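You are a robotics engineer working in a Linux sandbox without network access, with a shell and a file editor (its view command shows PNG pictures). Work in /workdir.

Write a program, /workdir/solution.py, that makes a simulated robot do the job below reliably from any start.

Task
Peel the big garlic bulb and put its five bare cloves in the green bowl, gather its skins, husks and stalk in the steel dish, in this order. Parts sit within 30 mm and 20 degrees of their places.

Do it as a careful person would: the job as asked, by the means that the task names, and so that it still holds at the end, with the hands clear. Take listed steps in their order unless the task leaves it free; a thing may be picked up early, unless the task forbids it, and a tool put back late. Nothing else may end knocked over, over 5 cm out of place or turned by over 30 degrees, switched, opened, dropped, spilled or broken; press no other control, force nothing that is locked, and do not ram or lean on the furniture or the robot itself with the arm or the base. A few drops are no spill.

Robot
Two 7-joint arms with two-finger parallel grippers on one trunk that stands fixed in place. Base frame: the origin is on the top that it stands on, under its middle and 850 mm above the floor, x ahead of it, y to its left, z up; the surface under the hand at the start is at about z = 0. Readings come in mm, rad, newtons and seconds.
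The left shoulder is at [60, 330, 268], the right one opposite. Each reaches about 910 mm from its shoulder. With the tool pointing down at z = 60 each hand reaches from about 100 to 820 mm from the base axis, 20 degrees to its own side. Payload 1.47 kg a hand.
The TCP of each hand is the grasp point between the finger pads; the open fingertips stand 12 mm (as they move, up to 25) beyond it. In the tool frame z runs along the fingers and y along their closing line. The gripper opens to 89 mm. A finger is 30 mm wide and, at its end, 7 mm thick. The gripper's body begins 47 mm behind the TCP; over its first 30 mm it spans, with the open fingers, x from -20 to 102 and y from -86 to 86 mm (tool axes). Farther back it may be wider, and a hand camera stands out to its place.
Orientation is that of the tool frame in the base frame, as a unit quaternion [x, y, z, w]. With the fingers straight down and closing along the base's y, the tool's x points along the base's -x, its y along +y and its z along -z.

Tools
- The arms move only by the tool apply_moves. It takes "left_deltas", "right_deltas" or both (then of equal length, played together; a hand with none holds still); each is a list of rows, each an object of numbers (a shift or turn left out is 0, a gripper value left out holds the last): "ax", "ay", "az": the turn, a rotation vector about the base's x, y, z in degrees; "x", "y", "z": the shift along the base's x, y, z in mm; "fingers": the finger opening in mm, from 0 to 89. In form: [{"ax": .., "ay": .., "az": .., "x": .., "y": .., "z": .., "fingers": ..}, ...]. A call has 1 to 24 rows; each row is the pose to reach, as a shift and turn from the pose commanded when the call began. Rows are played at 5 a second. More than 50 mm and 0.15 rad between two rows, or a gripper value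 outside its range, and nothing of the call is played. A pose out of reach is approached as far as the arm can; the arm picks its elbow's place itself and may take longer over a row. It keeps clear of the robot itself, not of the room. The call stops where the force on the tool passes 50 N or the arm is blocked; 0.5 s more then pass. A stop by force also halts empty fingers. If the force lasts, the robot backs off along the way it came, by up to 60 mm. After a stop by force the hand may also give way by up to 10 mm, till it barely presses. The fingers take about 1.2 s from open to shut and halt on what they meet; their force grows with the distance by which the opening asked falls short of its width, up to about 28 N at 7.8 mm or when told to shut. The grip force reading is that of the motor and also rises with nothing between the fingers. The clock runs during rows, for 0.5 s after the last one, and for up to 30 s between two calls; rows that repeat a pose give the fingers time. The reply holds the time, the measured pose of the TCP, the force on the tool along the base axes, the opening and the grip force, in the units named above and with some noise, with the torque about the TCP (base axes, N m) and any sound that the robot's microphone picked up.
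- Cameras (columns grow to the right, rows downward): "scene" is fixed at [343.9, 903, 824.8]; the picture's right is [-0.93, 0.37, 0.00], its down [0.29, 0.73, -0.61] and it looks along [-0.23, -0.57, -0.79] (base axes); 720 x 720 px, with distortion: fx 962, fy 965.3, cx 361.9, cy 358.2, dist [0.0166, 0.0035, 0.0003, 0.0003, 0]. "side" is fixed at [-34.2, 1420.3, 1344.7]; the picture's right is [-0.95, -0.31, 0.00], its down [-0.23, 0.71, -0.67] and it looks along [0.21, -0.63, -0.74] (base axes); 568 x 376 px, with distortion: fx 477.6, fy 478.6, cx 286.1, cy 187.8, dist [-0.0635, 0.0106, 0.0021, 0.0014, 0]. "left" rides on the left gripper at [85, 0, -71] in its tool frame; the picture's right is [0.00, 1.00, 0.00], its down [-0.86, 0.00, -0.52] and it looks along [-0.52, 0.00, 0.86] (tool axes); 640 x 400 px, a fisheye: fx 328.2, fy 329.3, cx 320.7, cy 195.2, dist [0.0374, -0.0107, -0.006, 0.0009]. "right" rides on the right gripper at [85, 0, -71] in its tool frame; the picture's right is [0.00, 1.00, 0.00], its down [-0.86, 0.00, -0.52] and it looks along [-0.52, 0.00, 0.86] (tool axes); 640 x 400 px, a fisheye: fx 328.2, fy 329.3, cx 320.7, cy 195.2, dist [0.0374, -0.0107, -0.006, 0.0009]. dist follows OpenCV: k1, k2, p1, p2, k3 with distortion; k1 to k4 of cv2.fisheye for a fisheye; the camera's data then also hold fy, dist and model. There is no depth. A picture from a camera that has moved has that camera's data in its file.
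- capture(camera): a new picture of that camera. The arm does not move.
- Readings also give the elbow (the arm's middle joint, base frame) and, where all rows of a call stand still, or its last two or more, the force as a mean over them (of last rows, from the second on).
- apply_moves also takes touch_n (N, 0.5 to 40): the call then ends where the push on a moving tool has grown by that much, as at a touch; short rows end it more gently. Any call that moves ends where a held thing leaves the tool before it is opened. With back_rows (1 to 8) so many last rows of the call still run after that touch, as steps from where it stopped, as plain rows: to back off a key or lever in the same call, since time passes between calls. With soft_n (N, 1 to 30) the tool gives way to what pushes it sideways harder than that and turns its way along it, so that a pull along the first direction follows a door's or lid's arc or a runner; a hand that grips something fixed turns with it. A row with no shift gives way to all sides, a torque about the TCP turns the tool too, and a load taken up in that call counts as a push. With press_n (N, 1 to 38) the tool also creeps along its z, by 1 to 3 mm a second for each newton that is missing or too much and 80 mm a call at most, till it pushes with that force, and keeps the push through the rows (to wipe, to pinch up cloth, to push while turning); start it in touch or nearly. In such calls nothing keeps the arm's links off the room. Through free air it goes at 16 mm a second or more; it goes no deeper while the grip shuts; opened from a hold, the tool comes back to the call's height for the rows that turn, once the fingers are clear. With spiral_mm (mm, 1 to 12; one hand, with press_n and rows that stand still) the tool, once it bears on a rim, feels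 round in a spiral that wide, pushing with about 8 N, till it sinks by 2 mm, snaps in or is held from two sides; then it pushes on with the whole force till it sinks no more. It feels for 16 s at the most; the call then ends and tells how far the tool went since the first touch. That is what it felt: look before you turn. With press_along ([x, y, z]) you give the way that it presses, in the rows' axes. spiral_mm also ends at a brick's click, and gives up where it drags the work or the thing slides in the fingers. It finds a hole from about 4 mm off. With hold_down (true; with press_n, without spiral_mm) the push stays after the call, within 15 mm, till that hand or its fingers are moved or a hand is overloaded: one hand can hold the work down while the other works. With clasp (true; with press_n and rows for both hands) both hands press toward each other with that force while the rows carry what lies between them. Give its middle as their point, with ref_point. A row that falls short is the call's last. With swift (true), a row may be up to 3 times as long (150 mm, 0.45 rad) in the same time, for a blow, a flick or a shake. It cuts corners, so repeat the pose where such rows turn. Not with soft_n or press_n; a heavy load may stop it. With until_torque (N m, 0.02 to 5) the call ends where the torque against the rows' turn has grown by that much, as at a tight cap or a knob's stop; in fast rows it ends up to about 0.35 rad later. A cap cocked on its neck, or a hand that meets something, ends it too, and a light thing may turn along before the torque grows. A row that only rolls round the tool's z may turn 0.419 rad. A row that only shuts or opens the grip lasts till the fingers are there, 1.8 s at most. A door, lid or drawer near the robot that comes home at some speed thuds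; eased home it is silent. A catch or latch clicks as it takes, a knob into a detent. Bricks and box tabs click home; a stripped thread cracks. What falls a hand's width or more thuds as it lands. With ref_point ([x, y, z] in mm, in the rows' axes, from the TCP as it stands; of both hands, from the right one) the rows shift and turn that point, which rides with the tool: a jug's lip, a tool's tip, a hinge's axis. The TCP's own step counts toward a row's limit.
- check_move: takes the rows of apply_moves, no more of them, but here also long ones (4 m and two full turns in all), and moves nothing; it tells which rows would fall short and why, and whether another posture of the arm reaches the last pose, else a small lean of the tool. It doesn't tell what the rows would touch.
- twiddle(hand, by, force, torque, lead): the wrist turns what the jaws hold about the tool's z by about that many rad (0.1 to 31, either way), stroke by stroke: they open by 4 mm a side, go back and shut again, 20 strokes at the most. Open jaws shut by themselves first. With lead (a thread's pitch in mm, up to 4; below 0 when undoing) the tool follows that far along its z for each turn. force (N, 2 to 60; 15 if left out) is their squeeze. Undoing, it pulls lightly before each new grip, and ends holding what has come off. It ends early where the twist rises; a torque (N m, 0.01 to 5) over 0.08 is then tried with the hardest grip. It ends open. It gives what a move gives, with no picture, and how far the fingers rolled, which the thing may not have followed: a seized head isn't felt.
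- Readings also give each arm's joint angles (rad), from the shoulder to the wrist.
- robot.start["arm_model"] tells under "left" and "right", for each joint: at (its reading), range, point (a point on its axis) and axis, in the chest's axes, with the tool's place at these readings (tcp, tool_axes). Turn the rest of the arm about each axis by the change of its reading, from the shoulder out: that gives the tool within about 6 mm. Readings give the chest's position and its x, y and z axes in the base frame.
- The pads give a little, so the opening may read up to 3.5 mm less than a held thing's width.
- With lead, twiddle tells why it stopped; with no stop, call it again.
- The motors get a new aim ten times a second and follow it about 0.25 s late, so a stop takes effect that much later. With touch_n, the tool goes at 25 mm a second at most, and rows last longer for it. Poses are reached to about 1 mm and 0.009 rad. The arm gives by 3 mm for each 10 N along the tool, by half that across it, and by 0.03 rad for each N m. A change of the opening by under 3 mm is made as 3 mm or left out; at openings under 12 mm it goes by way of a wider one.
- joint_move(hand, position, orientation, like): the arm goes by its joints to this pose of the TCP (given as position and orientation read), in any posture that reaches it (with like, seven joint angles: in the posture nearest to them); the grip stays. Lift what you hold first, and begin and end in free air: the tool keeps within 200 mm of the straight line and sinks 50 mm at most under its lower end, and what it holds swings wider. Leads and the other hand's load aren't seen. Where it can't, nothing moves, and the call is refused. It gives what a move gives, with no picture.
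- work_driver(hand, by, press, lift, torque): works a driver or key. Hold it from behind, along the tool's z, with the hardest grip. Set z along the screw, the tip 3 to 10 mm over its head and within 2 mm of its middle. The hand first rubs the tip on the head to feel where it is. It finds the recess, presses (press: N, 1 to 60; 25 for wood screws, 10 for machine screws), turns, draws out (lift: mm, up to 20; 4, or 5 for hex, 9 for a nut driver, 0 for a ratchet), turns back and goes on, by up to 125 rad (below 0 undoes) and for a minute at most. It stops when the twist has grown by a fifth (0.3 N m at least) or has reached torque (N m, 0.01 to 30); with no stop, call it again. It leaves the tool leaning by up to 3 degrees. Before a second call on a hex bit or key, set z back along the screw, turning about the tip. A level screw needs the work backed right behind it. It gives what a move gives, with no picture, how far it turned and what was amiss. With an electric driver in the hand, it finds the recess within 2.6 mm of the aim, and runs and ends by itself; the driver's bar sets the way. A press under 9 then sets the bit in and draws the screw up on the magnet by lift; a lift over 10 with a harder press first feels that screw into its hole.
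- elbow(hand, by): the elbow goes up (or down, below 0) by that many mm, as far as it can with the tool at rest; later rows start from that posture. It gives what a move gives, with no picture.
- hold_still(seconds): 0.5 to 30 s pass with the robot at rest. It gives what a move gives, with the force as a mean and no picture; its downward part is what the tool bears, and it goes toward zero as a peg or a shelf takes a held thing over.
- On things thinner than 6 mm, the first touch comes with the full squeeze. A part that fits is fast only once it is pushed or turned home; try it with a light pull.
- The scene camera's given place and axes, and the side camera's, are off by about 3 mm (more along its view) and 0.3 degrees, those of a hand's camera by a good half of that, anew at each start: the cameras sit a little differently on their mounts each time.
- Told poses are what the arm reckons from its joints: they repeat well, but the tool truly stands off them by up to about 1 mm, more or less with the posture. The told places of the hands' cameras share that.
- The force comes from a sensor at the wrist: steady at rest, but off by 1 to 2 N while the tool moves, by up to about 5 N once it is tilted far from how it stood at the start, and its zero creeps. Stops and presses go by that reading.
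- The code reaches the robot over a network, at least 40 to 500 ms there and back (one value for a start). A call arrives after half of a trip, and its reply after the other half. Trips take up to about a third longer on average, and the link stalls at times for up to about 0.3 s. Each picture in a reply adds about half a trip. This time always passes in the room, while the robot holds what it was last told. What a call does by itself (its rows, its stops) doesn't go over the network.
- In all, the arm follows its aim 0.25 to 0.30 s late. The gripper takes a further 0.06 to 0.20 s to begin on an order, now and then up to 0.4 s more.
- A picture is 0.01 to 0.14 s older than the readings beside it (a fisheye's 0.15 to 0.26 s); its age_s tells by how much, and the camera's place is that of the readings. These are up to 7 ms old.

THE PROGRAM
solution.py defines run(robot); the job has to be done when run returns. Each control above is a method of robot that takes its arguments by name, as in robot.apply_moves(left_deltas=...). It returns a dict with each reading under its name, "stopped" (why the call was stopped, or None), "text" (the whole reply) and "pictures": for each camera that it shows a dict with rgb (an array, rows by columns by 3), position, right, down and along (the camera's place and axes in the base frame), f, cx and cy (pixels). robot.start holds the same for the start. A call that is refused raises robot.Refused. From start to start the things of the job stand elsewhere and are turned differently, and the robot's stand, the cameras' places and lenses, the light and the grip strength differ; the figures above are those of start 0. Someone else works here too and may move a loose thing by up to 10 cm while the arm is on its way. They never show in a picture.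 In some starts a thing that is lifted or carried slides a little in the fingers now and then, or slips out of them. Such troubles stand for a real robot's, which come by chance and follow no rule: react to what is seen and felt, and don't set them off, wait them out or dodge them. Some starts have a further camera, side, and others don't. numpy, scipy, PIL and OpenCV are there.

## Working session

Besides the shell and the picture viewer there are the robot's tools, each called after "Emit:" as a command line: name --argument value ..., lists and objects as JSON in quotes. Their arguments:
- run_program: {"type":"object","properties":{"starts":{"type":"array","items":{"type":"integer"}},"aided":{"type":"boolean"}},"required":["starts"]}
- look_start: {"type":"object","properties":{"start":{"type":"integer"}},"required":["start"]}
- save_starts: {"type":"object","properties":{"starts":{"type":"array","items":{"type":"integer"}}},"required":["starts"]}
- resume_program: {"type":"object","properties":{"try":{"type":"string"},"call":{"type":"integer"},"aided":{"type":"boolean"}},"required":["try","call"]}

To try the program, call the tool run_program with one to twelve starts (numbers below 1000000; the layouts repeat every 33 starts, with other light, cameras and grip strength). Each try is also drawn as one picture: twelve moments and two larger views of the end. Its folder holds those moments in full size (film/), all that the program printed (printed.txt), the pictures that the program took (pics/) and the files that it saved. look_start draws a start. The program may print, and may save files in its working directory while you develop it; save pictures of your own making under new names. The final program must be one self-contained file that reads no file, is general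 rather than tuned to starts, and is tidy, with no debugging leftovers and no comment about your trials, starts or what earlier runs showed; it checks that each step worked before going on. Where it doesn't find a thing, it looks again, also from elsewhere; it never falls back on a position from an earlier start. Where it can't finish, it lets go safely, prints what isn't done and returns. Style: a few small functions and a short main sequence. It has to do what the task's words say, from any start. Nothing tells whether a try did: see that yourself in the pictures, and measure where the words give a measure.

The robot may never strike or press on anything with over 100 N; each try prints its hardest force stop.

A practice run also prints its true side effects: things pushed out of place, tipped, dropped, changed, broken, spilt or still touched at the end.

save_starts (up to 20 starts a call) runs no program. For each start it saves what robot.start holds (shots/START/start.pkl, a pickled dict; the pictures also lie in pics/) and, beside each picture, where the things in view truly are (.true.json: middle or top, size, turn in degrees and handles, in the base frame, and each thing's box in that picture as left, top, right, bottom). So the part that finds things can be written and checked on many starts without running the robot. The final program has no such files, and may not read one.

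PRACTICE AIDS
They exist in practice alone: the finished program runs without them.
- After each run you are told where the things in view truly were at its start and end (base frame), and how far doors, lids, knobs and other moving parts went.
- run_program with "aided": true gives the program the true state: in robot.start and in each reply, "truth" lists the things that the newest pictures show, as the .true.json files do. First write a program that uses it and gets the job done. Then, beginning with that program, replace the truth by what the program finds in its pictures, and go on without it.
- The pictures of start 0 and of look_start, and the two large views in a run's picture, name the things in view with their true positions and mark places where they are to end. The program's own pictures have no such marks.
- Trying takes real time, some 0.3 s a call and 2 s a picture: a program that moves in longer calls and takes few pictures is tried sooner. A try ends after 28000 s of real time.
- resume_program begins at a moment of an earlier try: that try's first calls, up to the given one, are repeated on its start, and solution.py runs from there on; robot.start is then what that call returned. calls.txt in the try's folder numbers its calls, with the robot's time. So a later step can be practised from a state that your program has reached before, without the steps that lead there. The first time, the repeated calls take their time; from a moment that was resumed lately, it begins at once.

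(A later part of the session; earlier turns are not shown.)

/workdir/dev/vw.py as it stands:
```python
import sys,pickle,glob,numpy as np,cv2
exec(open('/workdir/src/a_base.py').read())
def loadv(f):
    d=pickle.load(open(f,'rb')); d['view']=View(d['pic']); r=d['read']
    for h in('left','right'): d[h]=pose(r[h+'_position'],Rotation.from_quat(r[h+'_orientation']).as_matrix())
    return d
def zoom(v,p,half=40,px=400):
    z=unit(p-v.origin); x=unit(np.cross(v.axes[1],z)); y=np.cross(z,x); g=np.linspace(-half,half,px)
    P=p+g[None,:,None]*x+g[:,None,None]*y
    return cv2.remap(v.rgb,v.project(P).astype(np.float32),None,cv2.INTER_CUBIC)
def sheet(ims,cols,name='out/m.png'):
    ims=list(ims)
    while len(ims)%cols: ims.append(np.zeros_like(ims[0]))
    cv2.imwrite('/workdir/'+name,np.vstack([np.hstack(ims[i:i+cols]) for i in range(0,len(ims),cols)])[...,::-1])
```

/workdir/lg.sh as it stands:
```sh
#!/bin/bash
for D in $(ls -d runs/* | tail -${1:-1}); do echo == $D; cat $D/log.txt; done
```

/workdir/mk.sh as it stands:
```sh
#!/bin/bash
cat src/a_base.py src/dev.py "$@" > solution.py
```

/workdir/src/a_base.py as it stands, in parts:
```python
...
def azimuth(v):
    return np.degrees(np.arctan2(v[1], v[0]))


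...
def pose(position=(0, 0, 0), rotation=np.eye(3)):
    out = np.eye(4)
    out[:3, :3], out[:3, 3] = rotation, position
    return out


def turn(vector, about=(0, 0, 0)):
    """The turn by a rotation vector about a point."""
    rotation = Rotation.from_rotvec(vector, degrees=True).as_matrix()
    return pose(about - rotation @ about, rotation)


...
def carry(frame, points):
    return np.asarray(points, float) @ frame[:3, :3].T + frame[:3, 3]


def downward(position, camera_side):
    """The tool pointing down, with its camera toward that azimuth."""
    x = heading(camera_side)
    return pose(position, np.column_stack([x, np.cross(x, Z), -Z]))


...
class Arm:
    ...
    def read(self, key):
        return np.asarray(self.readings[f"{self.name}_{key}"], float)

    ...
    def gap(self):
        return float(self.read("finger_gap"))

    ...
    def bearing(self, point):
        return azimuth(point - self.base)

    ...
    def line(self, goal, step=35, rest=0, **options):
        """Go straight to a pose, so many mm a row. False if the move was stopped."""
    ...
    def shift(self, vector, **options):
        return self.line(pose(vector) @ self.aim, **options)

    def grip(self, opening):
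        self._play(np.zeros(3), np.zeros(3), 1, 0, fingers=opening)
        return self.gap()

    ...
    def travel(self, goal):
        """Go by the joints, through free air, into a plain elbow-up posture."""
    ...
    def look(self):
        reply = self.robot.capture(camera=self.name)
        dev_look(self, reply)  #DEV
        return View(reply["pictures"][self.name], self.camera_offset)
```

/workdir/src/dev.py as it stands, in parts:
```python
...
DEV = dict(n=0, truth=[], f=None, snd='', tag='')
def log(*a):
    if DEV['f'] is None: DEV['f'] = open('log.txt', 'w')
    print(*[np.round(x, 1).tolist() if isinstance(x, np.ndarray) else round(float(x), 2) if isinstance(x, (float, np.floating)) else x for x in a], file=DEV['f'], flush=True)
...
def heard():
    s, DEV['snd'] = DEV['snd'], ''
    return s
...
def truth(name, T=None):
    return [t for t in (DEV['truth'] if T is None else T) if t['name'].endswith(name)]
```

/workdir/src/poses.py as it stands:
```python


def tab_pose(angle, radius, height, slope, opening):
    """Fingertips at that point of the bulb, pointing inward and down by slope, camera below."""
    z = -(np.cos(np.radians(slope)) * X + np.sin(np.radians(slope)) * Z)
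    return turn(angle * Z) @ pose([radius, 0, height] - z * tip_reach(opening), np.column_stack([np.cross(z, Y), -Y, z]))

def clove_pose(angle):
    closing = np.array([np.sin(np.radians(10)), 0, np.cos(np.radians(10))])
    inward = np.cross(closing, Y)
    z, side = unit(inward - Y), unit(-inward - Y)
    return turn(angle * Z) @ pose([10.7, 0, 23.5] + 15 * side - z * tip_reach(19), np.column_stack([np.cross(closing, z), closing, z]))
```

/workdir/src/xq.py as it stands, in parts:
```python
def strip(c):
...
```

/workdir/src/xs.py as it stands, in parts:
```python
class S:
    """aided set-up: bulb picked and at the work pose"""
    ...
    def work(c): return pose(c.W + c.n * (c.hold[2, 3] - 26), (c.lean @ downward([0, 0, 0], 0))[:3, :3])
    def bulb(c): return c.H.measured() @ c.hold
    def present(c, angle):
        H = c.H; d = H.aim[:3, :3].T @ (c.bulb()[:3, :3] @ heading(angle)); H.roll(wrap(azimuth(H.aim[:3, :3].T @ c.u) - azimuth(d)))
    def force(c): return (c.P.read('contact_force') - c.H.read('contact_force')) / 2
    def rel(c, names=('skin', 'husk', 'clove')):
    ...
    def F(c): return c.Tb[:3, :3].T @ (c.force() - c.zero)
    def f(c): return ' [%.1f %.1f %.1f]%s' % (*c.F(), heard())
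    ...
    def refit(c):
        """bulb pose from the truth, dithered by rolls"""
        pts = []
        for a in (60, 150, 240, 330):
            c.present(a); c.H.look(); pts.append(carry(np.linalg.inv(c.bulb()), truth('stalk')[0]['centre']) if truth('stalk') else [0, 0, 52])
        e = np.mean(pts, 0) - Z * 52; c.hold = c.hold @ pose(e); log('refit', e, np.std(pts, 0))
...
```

Emit:
run_program --starts '[1,24]' --aided true

```text
start 1: the program ran to its end; ended at 492 s after 275 calls; force stops 0; side effects: big garlic is still touched; picture: runs/077_start1/film.png
truly, at the start (base frame, mm): bowl middle [272.0, -340.0, 34.0], turned -83.0 degrees; steel dish middle [206.0, 88.0, 30.0], turned -23.0 degrees; purple garlic husk middle [206.0, -183.0, 38.0], turned -101.0 degrees; purple garlic husk middle [218.0, -169.0, 38.0], turned -101.0 degrees; purple garlic husk middle [212.0, -152.0, 38.0], turned -101.0 degrees; purple garlic husk middle [190.0, -151.0, 38.0], turned -101.0 degrees; purple garlic husk middle [185.0, -176.0, 38.0], turned -101.0 degrees; big garlic skin middle [199.0, -182.0, 32.0], turned -101.0 degrees; big garlic skin middle [205.0, -151.0, 32.0], turned -101.0 degrees; big garlic stalk middle [202.0, -166.0, 52.0], turned -101.0 degrees; little garlic board middle [202.0, -166.0, 4.0], turned -101.0 degrees
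truly, at the end (base frame, mm): bowl middle [272.0, -340.0, 34.0], turned -83.0 degrees; big garlic clove middle [357.0, -88.0, 115.0], turned -93.0 degrees; big garlic clove middle [431.0, -224.0, 8.0], turned -152.0 degrees; big garlic clove middle [345.0, -75.0, 11.0], turned -60.0 degrees; big garlic clove middle [332.0, -99.0, 10.0], turned -34.0 degrees; big garlic clove middle [313.0, -100.0, 9.0], turned 34.0 degrees; steel dish middle [206.0, 88.0, 30.0], turned -23.0 degrees; purple garlic husk middle [473.0, -328.0, 5.0], turned 83.0 degrees; purple garlic husk middle [461.0, -288.0, 9.0], turned -133.0 degrees; purple garlic husk middle [508.0, -240.0, 5.0], turned -64.0 degrees; purple garlic husk middle [440.0, -361.0, 9.0], turned 125.0 degrees; purple garlic husk middle [442.0, -327.0, 13.0], turned 139.0 degrees; big garlic skin middle [476.0, -269.0, 13.0], turned -76.0 degrees; big garlic skin middle [480.0, -274.0, 18.0], turned 113.0 degrees; big garlic stalk middle [350.0, -67.0, 134.0], turned -86.0 degrees; little garlic board middle [202.0, -166.0, 4.0], turned -101.0 degrees

start 24: the program ran to its end; ended at 369 s after 228 calls; force stops 0; side effects: big garlic is still touched; picture: runs/077_start24/film.png
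truly, at the start (base frame, mm): bowl middle [296.0, 290.0, 34.0], turned -18.0 degrees; steel dish middle [228.0, -170.0, 30.0], turned 156.0 degrees; purple garlic husk middle [224.0, 121.0, 38.0], turned 88.0 degrees; purple garlic husk middle [213.0, 106.0, 38.0], turned 88.0 degrees; purple garlic husk middle [222.0, 89.0, 38.0], turned 88.0 degrees; purple garlic husk middle [244.0, 91.0, 38.0], turned 88.0 degrees; purple garlic husk middle [245.0, 117.0, 38.0], turned 88.0 degrees; big garlic skin middle [230.0, 121.0, 32.0], turned 88.0 degrees; big garlic skin middle [229.0, 89.0, 32.0], turned 88.0 degrees; big garlic stalk middle [230.0, 105.0, 52.0], turned 88.0 degrees; little garlic board middle [230.0, 105.0, 4.0], turned 88.0 degrees
truly, at the end (base frame, mm): bowl middle [296.0, 290.0, 34.0], turned -18.0 degrees; big garlic clove middle [343.0, 13.0, 120.0], turned 91.0 degrees; big garlic clove middle [400.0, 140.0, 10.0], turned -35.0 degrees; big garlic clove middle [401.0, 186.0, 5.0], turned 99.0 degrees; big garlic clove middle [364.0, -9.0, 107.0], turned 91.0 degrees; big garlic clove middle [363.0, 11.0, 119.0], turned 91.0 degrees; steel dish middle [228.0, -170.0, 30.0], turned 156.0 degrees; purple garlic husk middle [420.0, 234.0, 11.0], turned -121.0 degrees; purple garlic husk middle [460.0, 232.0, 7.0], turned 94.0 degrees; purple garlic husk middle [494.0, 175.0, 5.0], turned -4.0 degrees; purple garlic husk middle [432.0, 268.0, 13.0], turned 36.0 degrees; purple garlic husk middle [454.0, 247.0, 11.0], turned 54.0 degrees; big garlic skin middle [446.0, 208.0, 15.0], turned 115.0 degrees; big garlic skin middle [452.0, 210.0, 22.0], turned -164.0 degrees; big garlic stalk middle [350.0, -13.0, 135.0], turned 91.0 degrees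; little garlic board middle [230.0, 105.0, 4.0], turned 88.0 degrees
```

```bash
cd /workdir; ./lg.sh 2 | grep -v "ok [0-2]" | cut -c1-600
```

```text
== runs/077_start1
joint_move refused left [202.0, -166.0, 175.0] [-0.0, -0.0, -1.0] [370.0, 270.0, 330.0] it found no way there; nothing moved
holder left -80
refit [0.3, 1.2, 0.5] [0.3, 0.3, 0.3]
refit [0.2, 0.3, -0.5] [0.4, 0.5, 0.1]
h306 | g8.7 [-0.1 -0.0 0.1] O [-1.3 0.2 0.0] B o<pop> | g8.7 [-0.2 -0.6 0.1] o | g8.7 [-0.1 0.2 0.0] o | g8.7 [-0.0 -0.9 0.2] o | g8.7 [-0.2 0.5 0.2] O [-0.9 1.6 0.0] B D [0.2 -0.8 3.6] D [0.0 -1.0 5.6] D [1.6 -0.3 5.4] D [2.5 -0.8 6.5] b o | g8.7 [0.0 -0.2 0.0] o | g8.7 [-0.1 0.0 0.2] o | g8.7 [-0.1 -0.1 -0.1] o | g8.7 [0.1 -0.1 0.0] O [0.0 -0.0 -0.0] O [0.1 -0.0 -0.1]
touch 0.67
refit [-5.3, 0.5, -0.5] [0.2, 0.3, 0.2]
hold [3.6, -0.4, 84.1]
  STOP right 345.8 stopped in row 3 (right hand): the held thing left the tool; the commanded pose is now the
clove18 0.3 g20.1 [0.4 0.0 -0.1] [-0.3 0.7 -3.9] [-0.4 1.4 -6.9] [2.6 0.6 -1.4]<pop>g15.6[[12.0, 0.0, 34.0, 29]] D [3.2 0.3 1.1]g15.6[[12.0, 1.0, 33.0, 29]] O [0.9 0.1 0.3] O [2.5 0.1 -0.6] g0.0  c:105,160,220,25,296
   carried 0.0
refit [-1.5, -0.1, 0.0] [0.2, 0.4, 0.1]
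clove90 1.0 g21.3 [-0.0 -0.1 0.8] [-1.7 0.5 -3.4] [-2.6 1.3 -5.6] [-3.4 1.7 -8.3] [-0.0 -0.1 -0.1]<pop>g20.4[[19.0, 3.0, 37.0, 36]] O [-0.1 -0.1 0.1] O [-0.1 -0.1 0.1] g20.4  c:159,223,23,299,H
   carried 20.4
refit [-0.1, -0.1, 0.1] [0.7, 0.3, 0.3]
clove162 0.3 g27.3 [-0.7 0.4 -2.3] g30.0  c:158,221,27,300
   carried 30.0
refit [-0.1, 0.2, -0.1] [0.4, 0.1, 0.5]
  STOP right 464.9 stopped in row 1 (right hand): the held thing left the tool; the commanded pose is now the
clove234 1.0 g20.4 [0.3 1.0 -0.5] [-2.0 0.7 -2.6] [-2.8 1.7 -4.3] [-3.3 1.8 -7.1] [-3.0 2.0 -8.6]<pop>g20.1[[23.0, -5.0, 33.0, 31]] D [-3.3 -1.7 1.9]g19.5[[21.0, -7.0, 28.0, 31]] O [4.7 4.0 -1.3] O [-2.0 -1.4 0.7]<pop, pop> g0.0  c:31
   carried 0.0
refit [-1.2, -0.0, -0.1] [0.3, 0.1, 0.4]
none at 306
== runs/077_start24
holder right 0
refit [-0.6, 0.0, -0.2] [0.5, 0.4, 0.4]
refit [-0.0, -0.0, -0.3] [0.7, 0.4, 0.2]
touch -0.58
refit [-0.3, 0.4, 0.1] [0.8, 0.6, 0.3]
hold [-0.2, -0.0, 83.3]
clove18 0.3 g26.4 [-0.9 -0.8 -2.4] g30.0  c:150,20,223,306,85
   carried 30.0
refit [-0.2, 0.3, 0.4] [0.6, 0.5, 0.1]
clove90 1.0 g19.9 [1.5 0.7 0.8] [0.9 -0.3 -2.2] [1.1 -0.8 -5.9] [0.8 -0.9 -7.6] [0.0 0.3 -0.1]<pop>g19.7[[17.0, -1.0, 36.0, 32]] O [-0.1 0.4 0.0] O [0.0 0.3 0.1] g19.7  c:153,18,223,304,H
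   carried 19.7
refit [0.1, -0.5, -0.0] [0.2, 0.3, 0.3]
clove162 0.3 g20.4 [1.2 0.3 1.1] [1.8 0.4 -2.2] [2.0 0.4 -5.3] [1.8 -0.5 -8.3] [-0.0 0.1 -1.1]<pop>g19.9[[15.0, -3.0, 36.0, 31]] D [0.2 0.3 -0.2]g19.9[[16.0, -4.0, 34.0, 31]] O [-0.0 0.4 -0.2] O [-0.1 0.2 -0.2] g19.9  c:13,225,301,H
   carried 19.9
refit [0.3, 0.2, 0.2] [0.7, 0.4, 0.2]
clove234 1.0 g26.4 [-0.4 -0.0 -2.7] g29.5  c:11,225,303
   carried 29.5
refit [0.3, -0.2, -0.6] [0.4, 0.6, 0.1]
clove306 0.3 g26.4 [-0.0 -0.1 -2.3] g30.0  c:16,223,305
   carried 30.0
```

```bash
cd /workdir; cat > src/x6.py <<'E'
def run(robot):
    c = S(robot); H, P, n, s, y = c.H, c.P, c.n, c.s, c.y
    if not strip(c): return
    for i, angle in enumerate([18 + 72 * k for k in range(5)]):
        if i in (1, 3): c.refit()
        c.present(angle + 45); c.Tb = Tb = c.bulb() @ turn(angle * Z); out = Tb[:3, 0]; goal = pose(out * 1.3) @ Tb @ clove_pose(0)
        if goal[0, 0] < 0: goal = goal @ turn(180 * Z)
        P.travel(goal @ pose(-45 * Z)); P.grip(30); P.look()
        where = lambda: str([np.round(carry(np.linalg.inv(Tb), q['centre']), 0).tolist() + [q.get('tilt')] for q in truth('clove') if abs(azimuth(carry(np.linalg.inv(Tb), q['centre']))) < 30 and np.linalg.norm(q['centre'] - Tb[:3, 3]) < 50])
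        if where() == '[]': log('none at', angle); continue
        t = 'clove%d' % angle + where()
        for k in range(4):
            P.line(goal, step=8, rest=2); c.zero = c.force(); g = P.grip(0); t += ' g%.1f' % g + c.f()
            if 17.5 < g < 21.5: break
            P.grip(30); goal = pose(out * (1.8 if g > 20 else -1.3)) @ goal
        else: log(t, 'no grip'); P.shift(out * 40); continue
        for k in range(6):
            P.shift(out * 1.0 + n * 2.5); popped = 'pop' in DEV['snd']; t += c.f()
            if popped: break
        P.look(); t += 'g%.1f' % P.gap() + where()
        if c.F()[2] < -0.8:
            P.shift(n * (c.F()[2] - 1.5), rest=1); t += ' D' + c.f(); P.look(); t += 'g%.1f' % P.gap() + where()
        P.shift(out * 3); t += ' O' + c.f()
        P.shift(out * 35 + n * 2, step=10); t += ' g%.1f%s' % (P.gap(), heard()); P.look(); log(t, c.rel(('clove',)))
        P.travel(downward([420, c.y - c.s * (130 + 25 * i), 60], c.P.bearing(c.W))); log('   carried', P.gap()); c.P.grip(40); heard()
E
./mk.sh src/poses.py src/xs.py src/xq.py src/x6.py
```

```text
(no output)
```

Emit:
run_program --starts '[9,14,24]' --aided true

```text
start 9: the program ran to its end; ended at 353 s after 210 calls; force stops 0; side effects: big garlic is still touched; picture: runs/078_start9/film.png
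truly, at the start (base frame, mm): bowl middle [217.0, -211.0, 34.0], turned -115.0 degrees; steel dish middle [254.0, 211.0, 30.0], turned 60.0 degrees; purple garlic husk middle [239.0, -25.0, 38.0], turned -78.0 degrees; purple garlic husk middle [245.0, -8.0, 38.0], turned -78.0 degrees; purple garlic husk middle [233.0, 6.0, 38.0], turned -78.0 degrees; purple garlic husk middle [212.0, -2.0, 38.0], turned -78.0 degrees; purple garlic husk middle [217.0, -27.0, 38.0], turned -78.0 degrees; big garlic skin middle [232.0, -27.0, 32.0], turned -78.0 degrees; big garlic skin middle [226.0, 4.0, 32.0], turned -78.0 degrees; big garlic stalk middle [229.0, -11.0, 52.0], turned -78.0 degrees; little garlic board middle [229.0, -11.0, 4.0], turned -78.0 degrees
truly, at the end (base frame, mm): bowl middle [217.0, -211.0, 34.0], turned -115.0 degrees; big garlic clove middle [356.0, -10.0, 118.0], turned -101.0 degrees; big garlic clove middle [436.0, -130.0, 8.0], turned -161.0 degrees; big garlic clove middle [427.0, -166.0, 7.0], turned 48.0 degrees; big garlic clove middle [338.0, 11.0, 10.0], turned -81.0 degrees; big garlic clove middle [274.0, 68.0, 9.0], turned -77.0 degrees; steel dish middle [254.0, 211.0, 30.0], turned 60.0 degrees; purple garlic husk middle [445.0, -224.0, 13.0], turned -69.0 degrees; purple garlic husk middle [445.0, -210.0, 13.0], turned -77.0 degrees; purple garlic husk middle [466.0, -196.0, 5.0], turned 172.0 degrees; purple garlic husk middle [477.0, -226.0, 4.0], turned 148.0 degrees; purple garlic husk middle [440.0, -267.0, 12.0], turned -26.0 degrees; big garlic skin middle [367.0, -177.0, 15.0], turned -123.0 degrees; big garlic skin middle [372.0, -180.0, 22.0], turned 152.0 degrees; big garlic stalk middle [350.0, 14.0, 134.0],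 turned -96.0 degrees; little garlic board middle [229.0, -11.0, 4.0], turned -78.0 degrees

start 14: the program ran to its end; ended at 354 s after 212 calls; force stops 0; side effects: big garlic is still touched; picture: runs/078_start14/film.png
truly, at the start (base frame, mm): bowl middle [166.0, 16.0, 34.0], turned -131.0 degrees; big garlic clove middle [152.0, 236.0, 26.0], turned -90.0 degrees; big garlic clove middle [152.0, 212.0, 26.0], turned -90.0 degrees; steel dish middle [247.0, 441.0, 30.0], turned -159.0 degrees; purple garlic husk middle [173.0, 208.0, 38.0], turned -90.0 degrees; purple garlic husk middle [182.0, 224.0, 38.0], turned -90.0 degrees; purple garlic husk middle [173.0, 240.0, 38.0], turned -90.0 degrees; purple garlic husk middle [151.0, 237.0, 38.0], turned -90.0 degrees; purple garlic husk middle [151.0, 211.0, 38.0], turned -90.0 degrees; big garlic skin middle [166.0, 208.0, 32.0], turned -90.0 degrees; big garlic skin middle [166.0, 240.0, 32.0], turned -90.0 degrees; big garlic stalk middle [166.0, 224.0, 52.0], turned -90.0 degrees; little garlic board middle [166.0, 224.0, 4.0], turned -90.0 degrees
truly, at the end (base frame, mm): bowl middle [166.0, 16.0, 34.0], turned -131.0 degrees; big garlic clove middle [357.0, 2.0, 110.0], turned -55.0 degrees; big garlic clove middle [358.0, 18.0, 104.0], turned -67.0 degrees; big garlic clove middle [305.0, -57.0, 10.0], turned -116.0 degrees; big garlic clove middle [392.0, 55.0, 11.0], turned -98.0 degrees; big garlic clove middle [365.0, 26.0, 9.0], turned -65.0 degrees; steel dish middle [247.0, 441.0, 30.0], turned -159.0 degrees; purple garlic husk middle [450.0, -211.0, 20.0], turned -15.0 degrees; purple garlic husk middle [435.0, -200.0, 9.0], turned -54.0 degrees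; purple garlic husk middle [462.0, -208.0, 5.0], turned 158.0 degrees; purple garlic husk middle [444.0, -269.0, 10.0], turned 131.0 degrees; purple garlic husk middle [425.0, -249.0, 13.0], turned 140.0 degrees; big garlic skin middle [343.0, -156.0, 15.0], turned -147.0 degrees; big garlic skin middle [346.0, -161.0, 21.0], turned 116.0 degrees; big garlic stalk middle [348.0, 19.0, 132.0], turned -67.0 degrees; little garlic board middle [166.0, 224.0, 4.0], turned -90.0 degrees

start 24: the program ran to its end; ended at 366 s after 240 calls; force stops 0; side effects: big garlic is still touched; picture: runs/078_start24/film.png
truly, at the start (base frame, mm): bowl middle [296.0, 290.0, 34.0], turned -18.0 degrees; steel dish middle [228.0, -170.0, 30.0], turned 156.0 degrees; purple garlic husk middle [224.0, 121.0, 38.0], turned 88.0 degrees; purple garlic husk middle [213.0, 106.0, 38.0], turned 88.0 degrees; purple garlic husk middle [222.0, 89.0, 38.0], turned 88.0 degrees; purple garlic husk middle [244.0, 91.0, 38.0], turned 88.0 degrees; purple garlic husk middle [245.0, 117.0, 38.0], turned 88.0 degrees; big garlic skin middle [230.0, 121.0, 32.0], turned 88.0 degrees; big garlic skin middle [229.0, 89.0, 32.0], turned 88.0 degrees; big garlic stalk middle [230.0, 105.0, 52.0], turned 88.0 degrees; little garlic board middle [230.0, 105.0, 4.0], turned 88.0 degrees
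truly, at the end (base frame, mm): bowl middle [296.0, 290.0, 34.0], turned -18.0 degrees; big garlic clove middle [399.0, 128.0, 5.0], turned -27.0 degrees; big garlic clove middle [412.0, 173.0, 8.0], turned -64.0 degrees; big garlic clove middle [407.0, 194.0, 7.0], turned 140.0 degrees; big garlic clove middle [408.0, 0.0, 4.0], turned 49.0 degrees; big garlic clove middle [410.0, 244.0, 11.0], turned -59.0 degrees; steel dish middle [228.0, -170.0, 30.0], turned 156.0 degrees; purple garlic husk middle [439.0, 172.0, 5.0], turned 113.0 degrees; purple garlic husk middle [439.0, 226.0, 9.0], turned -144.0 degrees; purple garlic husk middle [479.0, 194.0, 5.0], turned 56.0 degrees; purple garlic husk middle [434.0, 266.0, 13.0], turned 34.0 degrees; purple garlic husk middle [449.0, 240.0, 10.0], turned 52.0 degrees; big garlic skin middle [315.0, 144.0, 15.0], turned 137.0 degrees; big garlic skin middle [318.0, 148.0, 21.0], turned -120.0 degrees; big garlic stalk middle [350.0, -13.0, 135.0], turned 90.0 degrees; little garlic board middle [230.0, 105.0, 4.0], turned 88.0 degrees
```

```bash
cd /workdir; ./lg.sh 3 | grep -v "ok [0-2]" | cut -c1-500
```

```text
== runs/078_start14
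holder left 0
refit [0.2, -0.2, -0.4] [0.4, 0.5, 0.2]
refit [0.5, -0.2, 0.1] [0.5, 0.5, 0.2]
touch 0.27
refit [-0.5, -0.1, -0.4] [0.2, 0.5, 0.3]
hold [0.4, -0.1, 82.1]
  STOP right 245.7 stopped in row 1 (right hand): the held thing left the tool; the commanded pose is now the
clove18[[16.0, 2.0, 26.0, 30]] g17.2 [2.9 0.1 0.1] g18.8 [2.7 0.3 0.7] [2.0 1.2 -2.2] [1.7 1.5 -4.2] [1.0 1.9 -7.5] [1.4 2.3 -9.1] [-0.0 0.1 -0.1]<pop>g0.0[] O [-0.1 0.2 -0.0] g0.0  c:143,278,82,H,H
   carried 0.0
refit [-3.9, -0.9, 1.2] [0.5, 0.3, 0.4]
none at 90
  STOP right 306.0 stopped in row 1 (right hand): the held thing left the tool; the commanded pose is now the
clove162[[22.0, 6.0, 33.0, 49]] g29.6 [-1.9 -0.9 -0.9] g28.1 [-0.5 0.0 1.2] g26.8 [-0.7 0.4 0.3] g19.2 [1.3 -0.6 2.8] [0.3 -0.3 1.1] [-1.9 -0.1 -1.6] [0.1 -0.1 0.2]<pop, pop, thud>g0.0[] O [-0.0 -0.1 -0.1] g0.0  c:119,310,43
   carried 0.0
refit [1.3, 0.2, 0.0] [0.3, 0.5, 0.3]
none at 234
  STOP right 338.4 stopped in row 1 (right hand): the held thing left the tool; the commanded pose is now the
clove306[[16.0, -0.0, 24.0, 19]] g0.0 [0.1 0.2 0.1] g0.0 [-0.1 -0.1 -0.0]<pop> g0.0 [-0.1 0.1 -0.0] g0.0 [-0.0 -0.1 -0.1] no grip
== runs/078_start24
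holder right 0
refit [-0.2, -0.1, -0.4] [0.8, 0.4, 0.4]
s0 | g18.7 [-0.1 0.1 -0.1] O [-2.2 -0.3 0.4] B o | g18.7 [0.1 -0.7 0.3]<pop> O [-1.1 -1.1 0.7]<snap> B o | g18.7 [0.1 0.1 -0.1]<pop> O [0.4 0.3 -0.3] O [-2.2 0.1 1.1]<snap> B o | g18.7 [0.2 -0.6 0.2]<pop> O [-1.6 -1.3 0.9]<snap> B o | g18.7 [0.2 0.2 -0.0]<pop> O [-0.0 0.1 -0.1] O [-0.2 0.2 -0.0]
refit [0.0, 0.1, 0.1] [0.6, 0.4, 0.2]
touch -0.55
refit [0.1, -0.0, 0.2] [0.3, 0.8, 0.1]
hold [-0.4, -0.1, 82.9]
clove18[[16.0, 1.0, 26.0, 30]] g19.9 [0.1 -0.5 1.4] [0.1 -0.6 -1.5] [-0.3 -0.8 -4.8] [0.0 -1.2 -7.7] [-0.2 -1.1 -9.5] [-0.2 -0.1 -0.2]<pop>g19.2[[21.0, 1.0, 38.0, 30]] O [0.0 -0.3 -0.0] g19.2  c:149,221,306,82,H
   carried 19.2
refit [0.1, 0.3, 0.0] [0.4, 0.7, 0.3]
clove90[[15.0, -0.0, 26.0, 30]] g19.7 [0.1 0.2 1.6] [0.5 -0.4 -2.3] [0.1 -0.8 -5.5] [0.3 -1.4 -8.4] [0.1 -0.2 -0.2]<pop>g19.2[[19.0, -1.0, 36.0, 32]] O [-0.1 -0.2 0.0] g19.2  c:153,222,300,H
   carried 19.2
clove162[[16.0, -3.0, 26.0, 30]] g19.9 [-0.1 0.0 0.5] [-0.3 -0.1 -2.0] [-0.7 -0.4 -6.2] [-1.0 -1.0 -8.2] [-0.2 -0.2 0.1]<pop>g19.2[[19.0, -3.0, 35.0, 30]] O [-0.1 -0.3 0.2] g19.2  c:222,298,H
   carried 19.2
refit [-0.1, -0.3, -0.0] [0.4, 0.3, 0.4]
  STOP left 340.4 stopped in row 3 (left hand): the held thing left the tool; the commanded pose is now the 
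clove234[[18.0, -3.0, 26.0, 30]] g19.7 [0.2 0.2 1.1] [0.7 -0.4 -2.7] [1.1 -1.0 -5.7] [0.9 -2.0 -7.7] [0.1 -0.3 -0.2]<pop>g17.5[[19.0, -3.0, 36.0, 31]] O [0.0 -0.2 -0.1] g0.0<thud>  c:302
   carried 0.0
clove306[[18.0, -1.0, 27.0, 30]] g19.9 [-0.1 -0.1 1.5] [-0.3 -0.2 -1.7] [-0.1 -0.7 -6.7] [-0.3 -0.5 -8.7] [0.1 -0.2 0.0]<pop>g19.7[[22.0, -1.0, 37.0, 32]] O [0.2 -0.0 -0.0] g19.7  c:H
   carried 19.7
== runs/078_start9
holder left 0
refit [0.6, 0.7, -0.1] [0.3, 0.4, 0.3]
refit [0.0, -0.1, 0.4] [0.3, 0.1, 0.2]
touch 0.24
refit [-0.5, 0.1, -0.1] [0.3, 0.1, 0.3]
hold [0.3, 0.1, 82.3]
  STOP right 234.3 stopped in row 1 (right hand): the held thing left the tool; the commanded pose is now the
clove18[[16.0, 1.0, 26.0, 30]] g18.1 [0.0 -0.1 1.8] [-1.3 0.5 -1.5] [-1.6 0.7 -4.6] [-1.0 0.1 -7.1] [-0.7 0.3 -9.1] [0.6 -0.1 0.6]<pop>g0.0[[12.0, 0.0, 27.0, 29]] O [-0.0 0.1 0.2] g0.0  c:151,21,215,298,91
   carried 0.0
refit [-1.2, 0.4, 0.6] [0.5, 0.8, 0.2]
clove90[[15.0, -1.0, 26.0, 32]] g19.1 [-0.0 -0.0 0.1] [-1.3 0.3 -3.4] [-2.1 0.8 -6.2] [-3.1 1.0 -8.4] [0.0 -0.1 0.1]<pop>g18.9[[18.0, -1.0, 36.0, 33]] O [0.1 0.1 0.1] g18.9  c:149,15,217,301,H
   carried 18.1
clove162[[15.0, -4.0, 27.0, 32]] g18.5 [0.8 -0.0 2.6] [-0.8 -0.1 -0.4] [-2.1 0.3 -3.9] [-1.6 1.0 -6.7] [-1.7 1.0 -8.9] [-0.2 0.0 -0.2]<pop>g15.5[[17.0, -2.0, 37.0, 30]] O [-0.2 0.0 -0.3] g15.5  c:13,213,294,H
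   carried 15.5
refit [0.2, -0.3, -0.2] [0.2, 0.4, 0.4]
  STOP right 325.8 stopped in row 1 (right hand): the held thing left the tool; the commanded pose is now the
clove234[[18.0, -7.0, 27.0, 29]] g19.1 [0.1 -0.0 1.3] [-1.4 0.1 -2.0] [-2.0 0.5 -5.2] [-3.4 0.8 -7.0] [5.8 1.5 -9.3] [-0.1 -0.0 0.2]<pop, thud>g0.0[] O [-0.3 -0.1 0.2] g0.0  c:17,295
   carried 0.0
  STOP right 345.9 stopped in row 1 (right hand): the held thing left the tool; the commanded pose is now the
clove306[[15.0, -4.0, 25.0, 26]] g17.6 [0.0 0.3 -1.0] [-1.4 0.5 -5.2] [-2.3 1.1 -7.1] [-0.2 -0.0 -0.2]<pop, thud>g0.0[] O [-0.1 -0.2 0.1] g0.0  c:17
   carried 0.0
```

```bash
cd /workdir; cat > src/x7.py <<'E'
def run(robot):
    c = S(robot); H, P, n, s, y = c.H, c.P, c.n, c.s, c.y
    if not strip(c): return
    th = 52; c.lean = turn(-th * s * X); n = c.n = c.lean[:3, 2]; c.u = -s * c.lean[:3, 1]; back = s * Y
    c.W = np.array([400, y - 60 * s, 112.]); H.travel(c.work()); P.travel(downward([400, y - 260 * s, 230], 0) @ turn(-25 * s * X))
    for i, angle in enumerate([18 + 72 * k for k in range(5)]):
        c.present(angle + 180); site = np.array([400, y + s * (-60 + 40 * i), 0]); phi = (25, 25, 10, 35, 25)[i]
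        low = carry(c.bulb() @ turn(angle * Z), [24, 0, 19.5]); H.shift(site + Z * 8 - low, step=15, rest=1)
        H.shift(-Z * 14, step=2, touch_n=1.5); H.shift(0 * Z, rest=2); t = 'clove%d phi%d touch %.1f' % (angle, phi, carry(c.bulb() @ turn(angle * Z), [24, 0, 19.5])[2])
        d = -Z * np.cos(np.radians(phi)) - back * np.sin(np.radians(phi))
        for k in range(8):
            H.shift(d * 1.3, rest=1); z = heard(); F = H.read('contact_force'); t += ' [%.1f %.1f]%s' % (F @ back, F[2], z)
            if 'pop' in z or F[2] > 20: break
        H.shift(c.u * 25 + n * 3, step=4); t += heard(); H.shift(Z * 70); P.look()
        log(t, c.rel(('clove',)), [(np.round(q['centre'] - site).tolist(), q.get('tilt')) for q in truth('clove') if q['centre'][2] < 40], [q.get('tilt') for q in truth('stalk')])
        c.refit(); log('   ', heard())
E
./mk.sh src/poses.py src/xs.py src/xq.py src/x7.py
```

```text
(no output)
```

Emit:
run_program --starts '[9]' --aided true

```text
start 9: the program ran to its end; ended at 349 s after 201 calls; force stops 0; side effects: big garlic is still touched; picture: runs/079_start9/film.png
truly, at the start (base frame, mm): bowl middle [217.0, -211.0, 34.0], turned -115.0 degrees; steel dish middle [254.0, 211.0, 30.0], turned 60.0 degrees; purple garlic husk middle [239.0, -25.0, 38.0], turned -78.0 degrees; purple garlic husk middle [245.0, -8.0, 38.0], turned -78.0 degrees; purple garlic husk middle [233.0, 6.0, 38.0], turned -78.0 degrees; purple garlic husk middle [212.0, -2.0, 38.0], turned -78.0 degrees; purple garlic husk middle [217.0, -27.0, 38.0], turned -78.0 degrees; big garlic skin middle [232.0, -27.0, 32.0], turned -78.0 degrees; big garlic skin middle [226.0, 4.0, 32.0], turned -78.0 degrees; big garlic stalk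 middle [229.0, -11.0, 52.0], turned -78.0 degrees; little garlic board middle [229.0, -11.0, 4.0], turned -78.0 degrees
truly, at the end (base frame, mm): bowl middle [217.0, -211.0, 34.0], turned -115.0 degrees; big garlic clove middle [412.0, 68.0, 126.0], turned -47.0 degrees; big garlic clove middle [401.0, -15.0, 10.0], turned -9.0 degrees; big garlic clove middle [408.0, 23.0, 11.0], turned -38.0 degrees; big garlic clove middle [406.0, 57.0, 10.0], turned -145.0 degrees; big garlic clove middle [392.0, 66.0, 126.0], turned -52.0 degrees; steel dish middle [256.0, 210.0, 30.0], turned 59.0 degrees; purple garlic husk middle [430.0, -229.0, 11.0], turned -29.0 degrees; purple garlic husk middle [445.0, -199.0, 10.0], turned -33.0 degrees; purple garlic husk middle [466.0, -193.0, 5.0], turned -167.0 degrees; purple garlic husk middle [447.0, -273.0, 10.0], turned 157.0 degrees; purple garlic husk middle [455.0, -243.0, 12.0], turned -62.0 degrees; big garlic skin middle [420.0, -160.0, 15.0], turned -131.0 degrees; big garlic skin middle [424.0, -164.0, 22.0], turned 137.0 degrees; big garlic stalk middle [401.0, 95.0, 130.0], turned -62.0 degrees; little garlic board middle [229.0, -11.0, 4.0], turned -78.0 degrees
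```

```bash
cd /workdir; ./lg.sh 1 | grep -v "ok [0-2]" | cut -c1-500
```

```text
== runs/079_start9
holder left 0
refit [0.4, -0.6, 0.2] [0.1, 0.3, 0.2]
refit [-0.2, 0.0, -0.0] [0.6, 0.4, 0.3]
touch -0.02
refit [-1.1, -0.1, 0.3] [0.4, 0.5, 0.3]
hold [0.6, 0.4, 81.6]
clove18 phi25 touch 0.5 [0.2 2.9] [0.4 5.2] [0.1 0.8]<pop>  c:153,17,227,306,85 [] [52]
refit [-0.1, 0.3, 0.3] [0.5, 0.4, 0.2]
    
clove90 phi25 touch 0.2 [0.2 2.8] [-0.5 0.4]<pop>  c:153,20,227,305 [([1.0, 5.0, 10.0], 29)] [52]
refit [0.1, -0.5, -0.2] [0.2, 0.4, 0.1]
    
clove162 phi10 touch -0.1 [0.1 2.9] [0.5 5.9] [0.1 0.8]<pop>  c:12,224,307 [([1.0, -35.0, 10.0], 29), ([3.0, 7.0, 11.0], 49)] [55]
refit [0.8, -0.1, -0.1] [0.5, 0.3, 0.3]
    
clove234 phi35 touch -0.3 [-0.1 2.8] [-0.1 0.2]<pop>  c:11,305 [([1.0, -75.0, 10.0], 29), ([8.0, -37.0, 11.0], 17), ([6.0, -3.0, 10.0], 23)] [53]
refit [-0.0, -0.0, -0.0] [0.4, 0.5, 0.3]
    
clove306 phi25 touch 0.2 [0.2 3.7] [-0.7 1.5]<pop><snap>  c:10,293 [([1.0, -115.0, 10.0], 29), ([8.0, -77.0, 11.0], 17)] [51]
refit [-0.3, -0.0, 0.4] [0.2, 0.4, 0.2]
    
```

```bash
cd /workdir; cat > dev/u1.py <<'E'
exec(open('/workdir/dev/vw.py').read())
ims=[]
for s,tag in ((9,'calskin'),(24,'calskin'),(14,'calhusk'),(1,'calhusk')):
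    k=0
    for f in sorted(glob.glob('runs/074_start%d/v/*.pkl'%s)):
        d=loadv(f)
        if d['tag']==tag:
            k+=1
            if k in (1,2,4,6,8):
                Tb=d[d['extra']['holder']]@d['extra']['hold']
                ims.append(zoom(d['view'],carry(Tb,[0,0,40]),50,280))
sheet(ims,5)
E
python3 dev/u1.py
```

```text
(no output)
```

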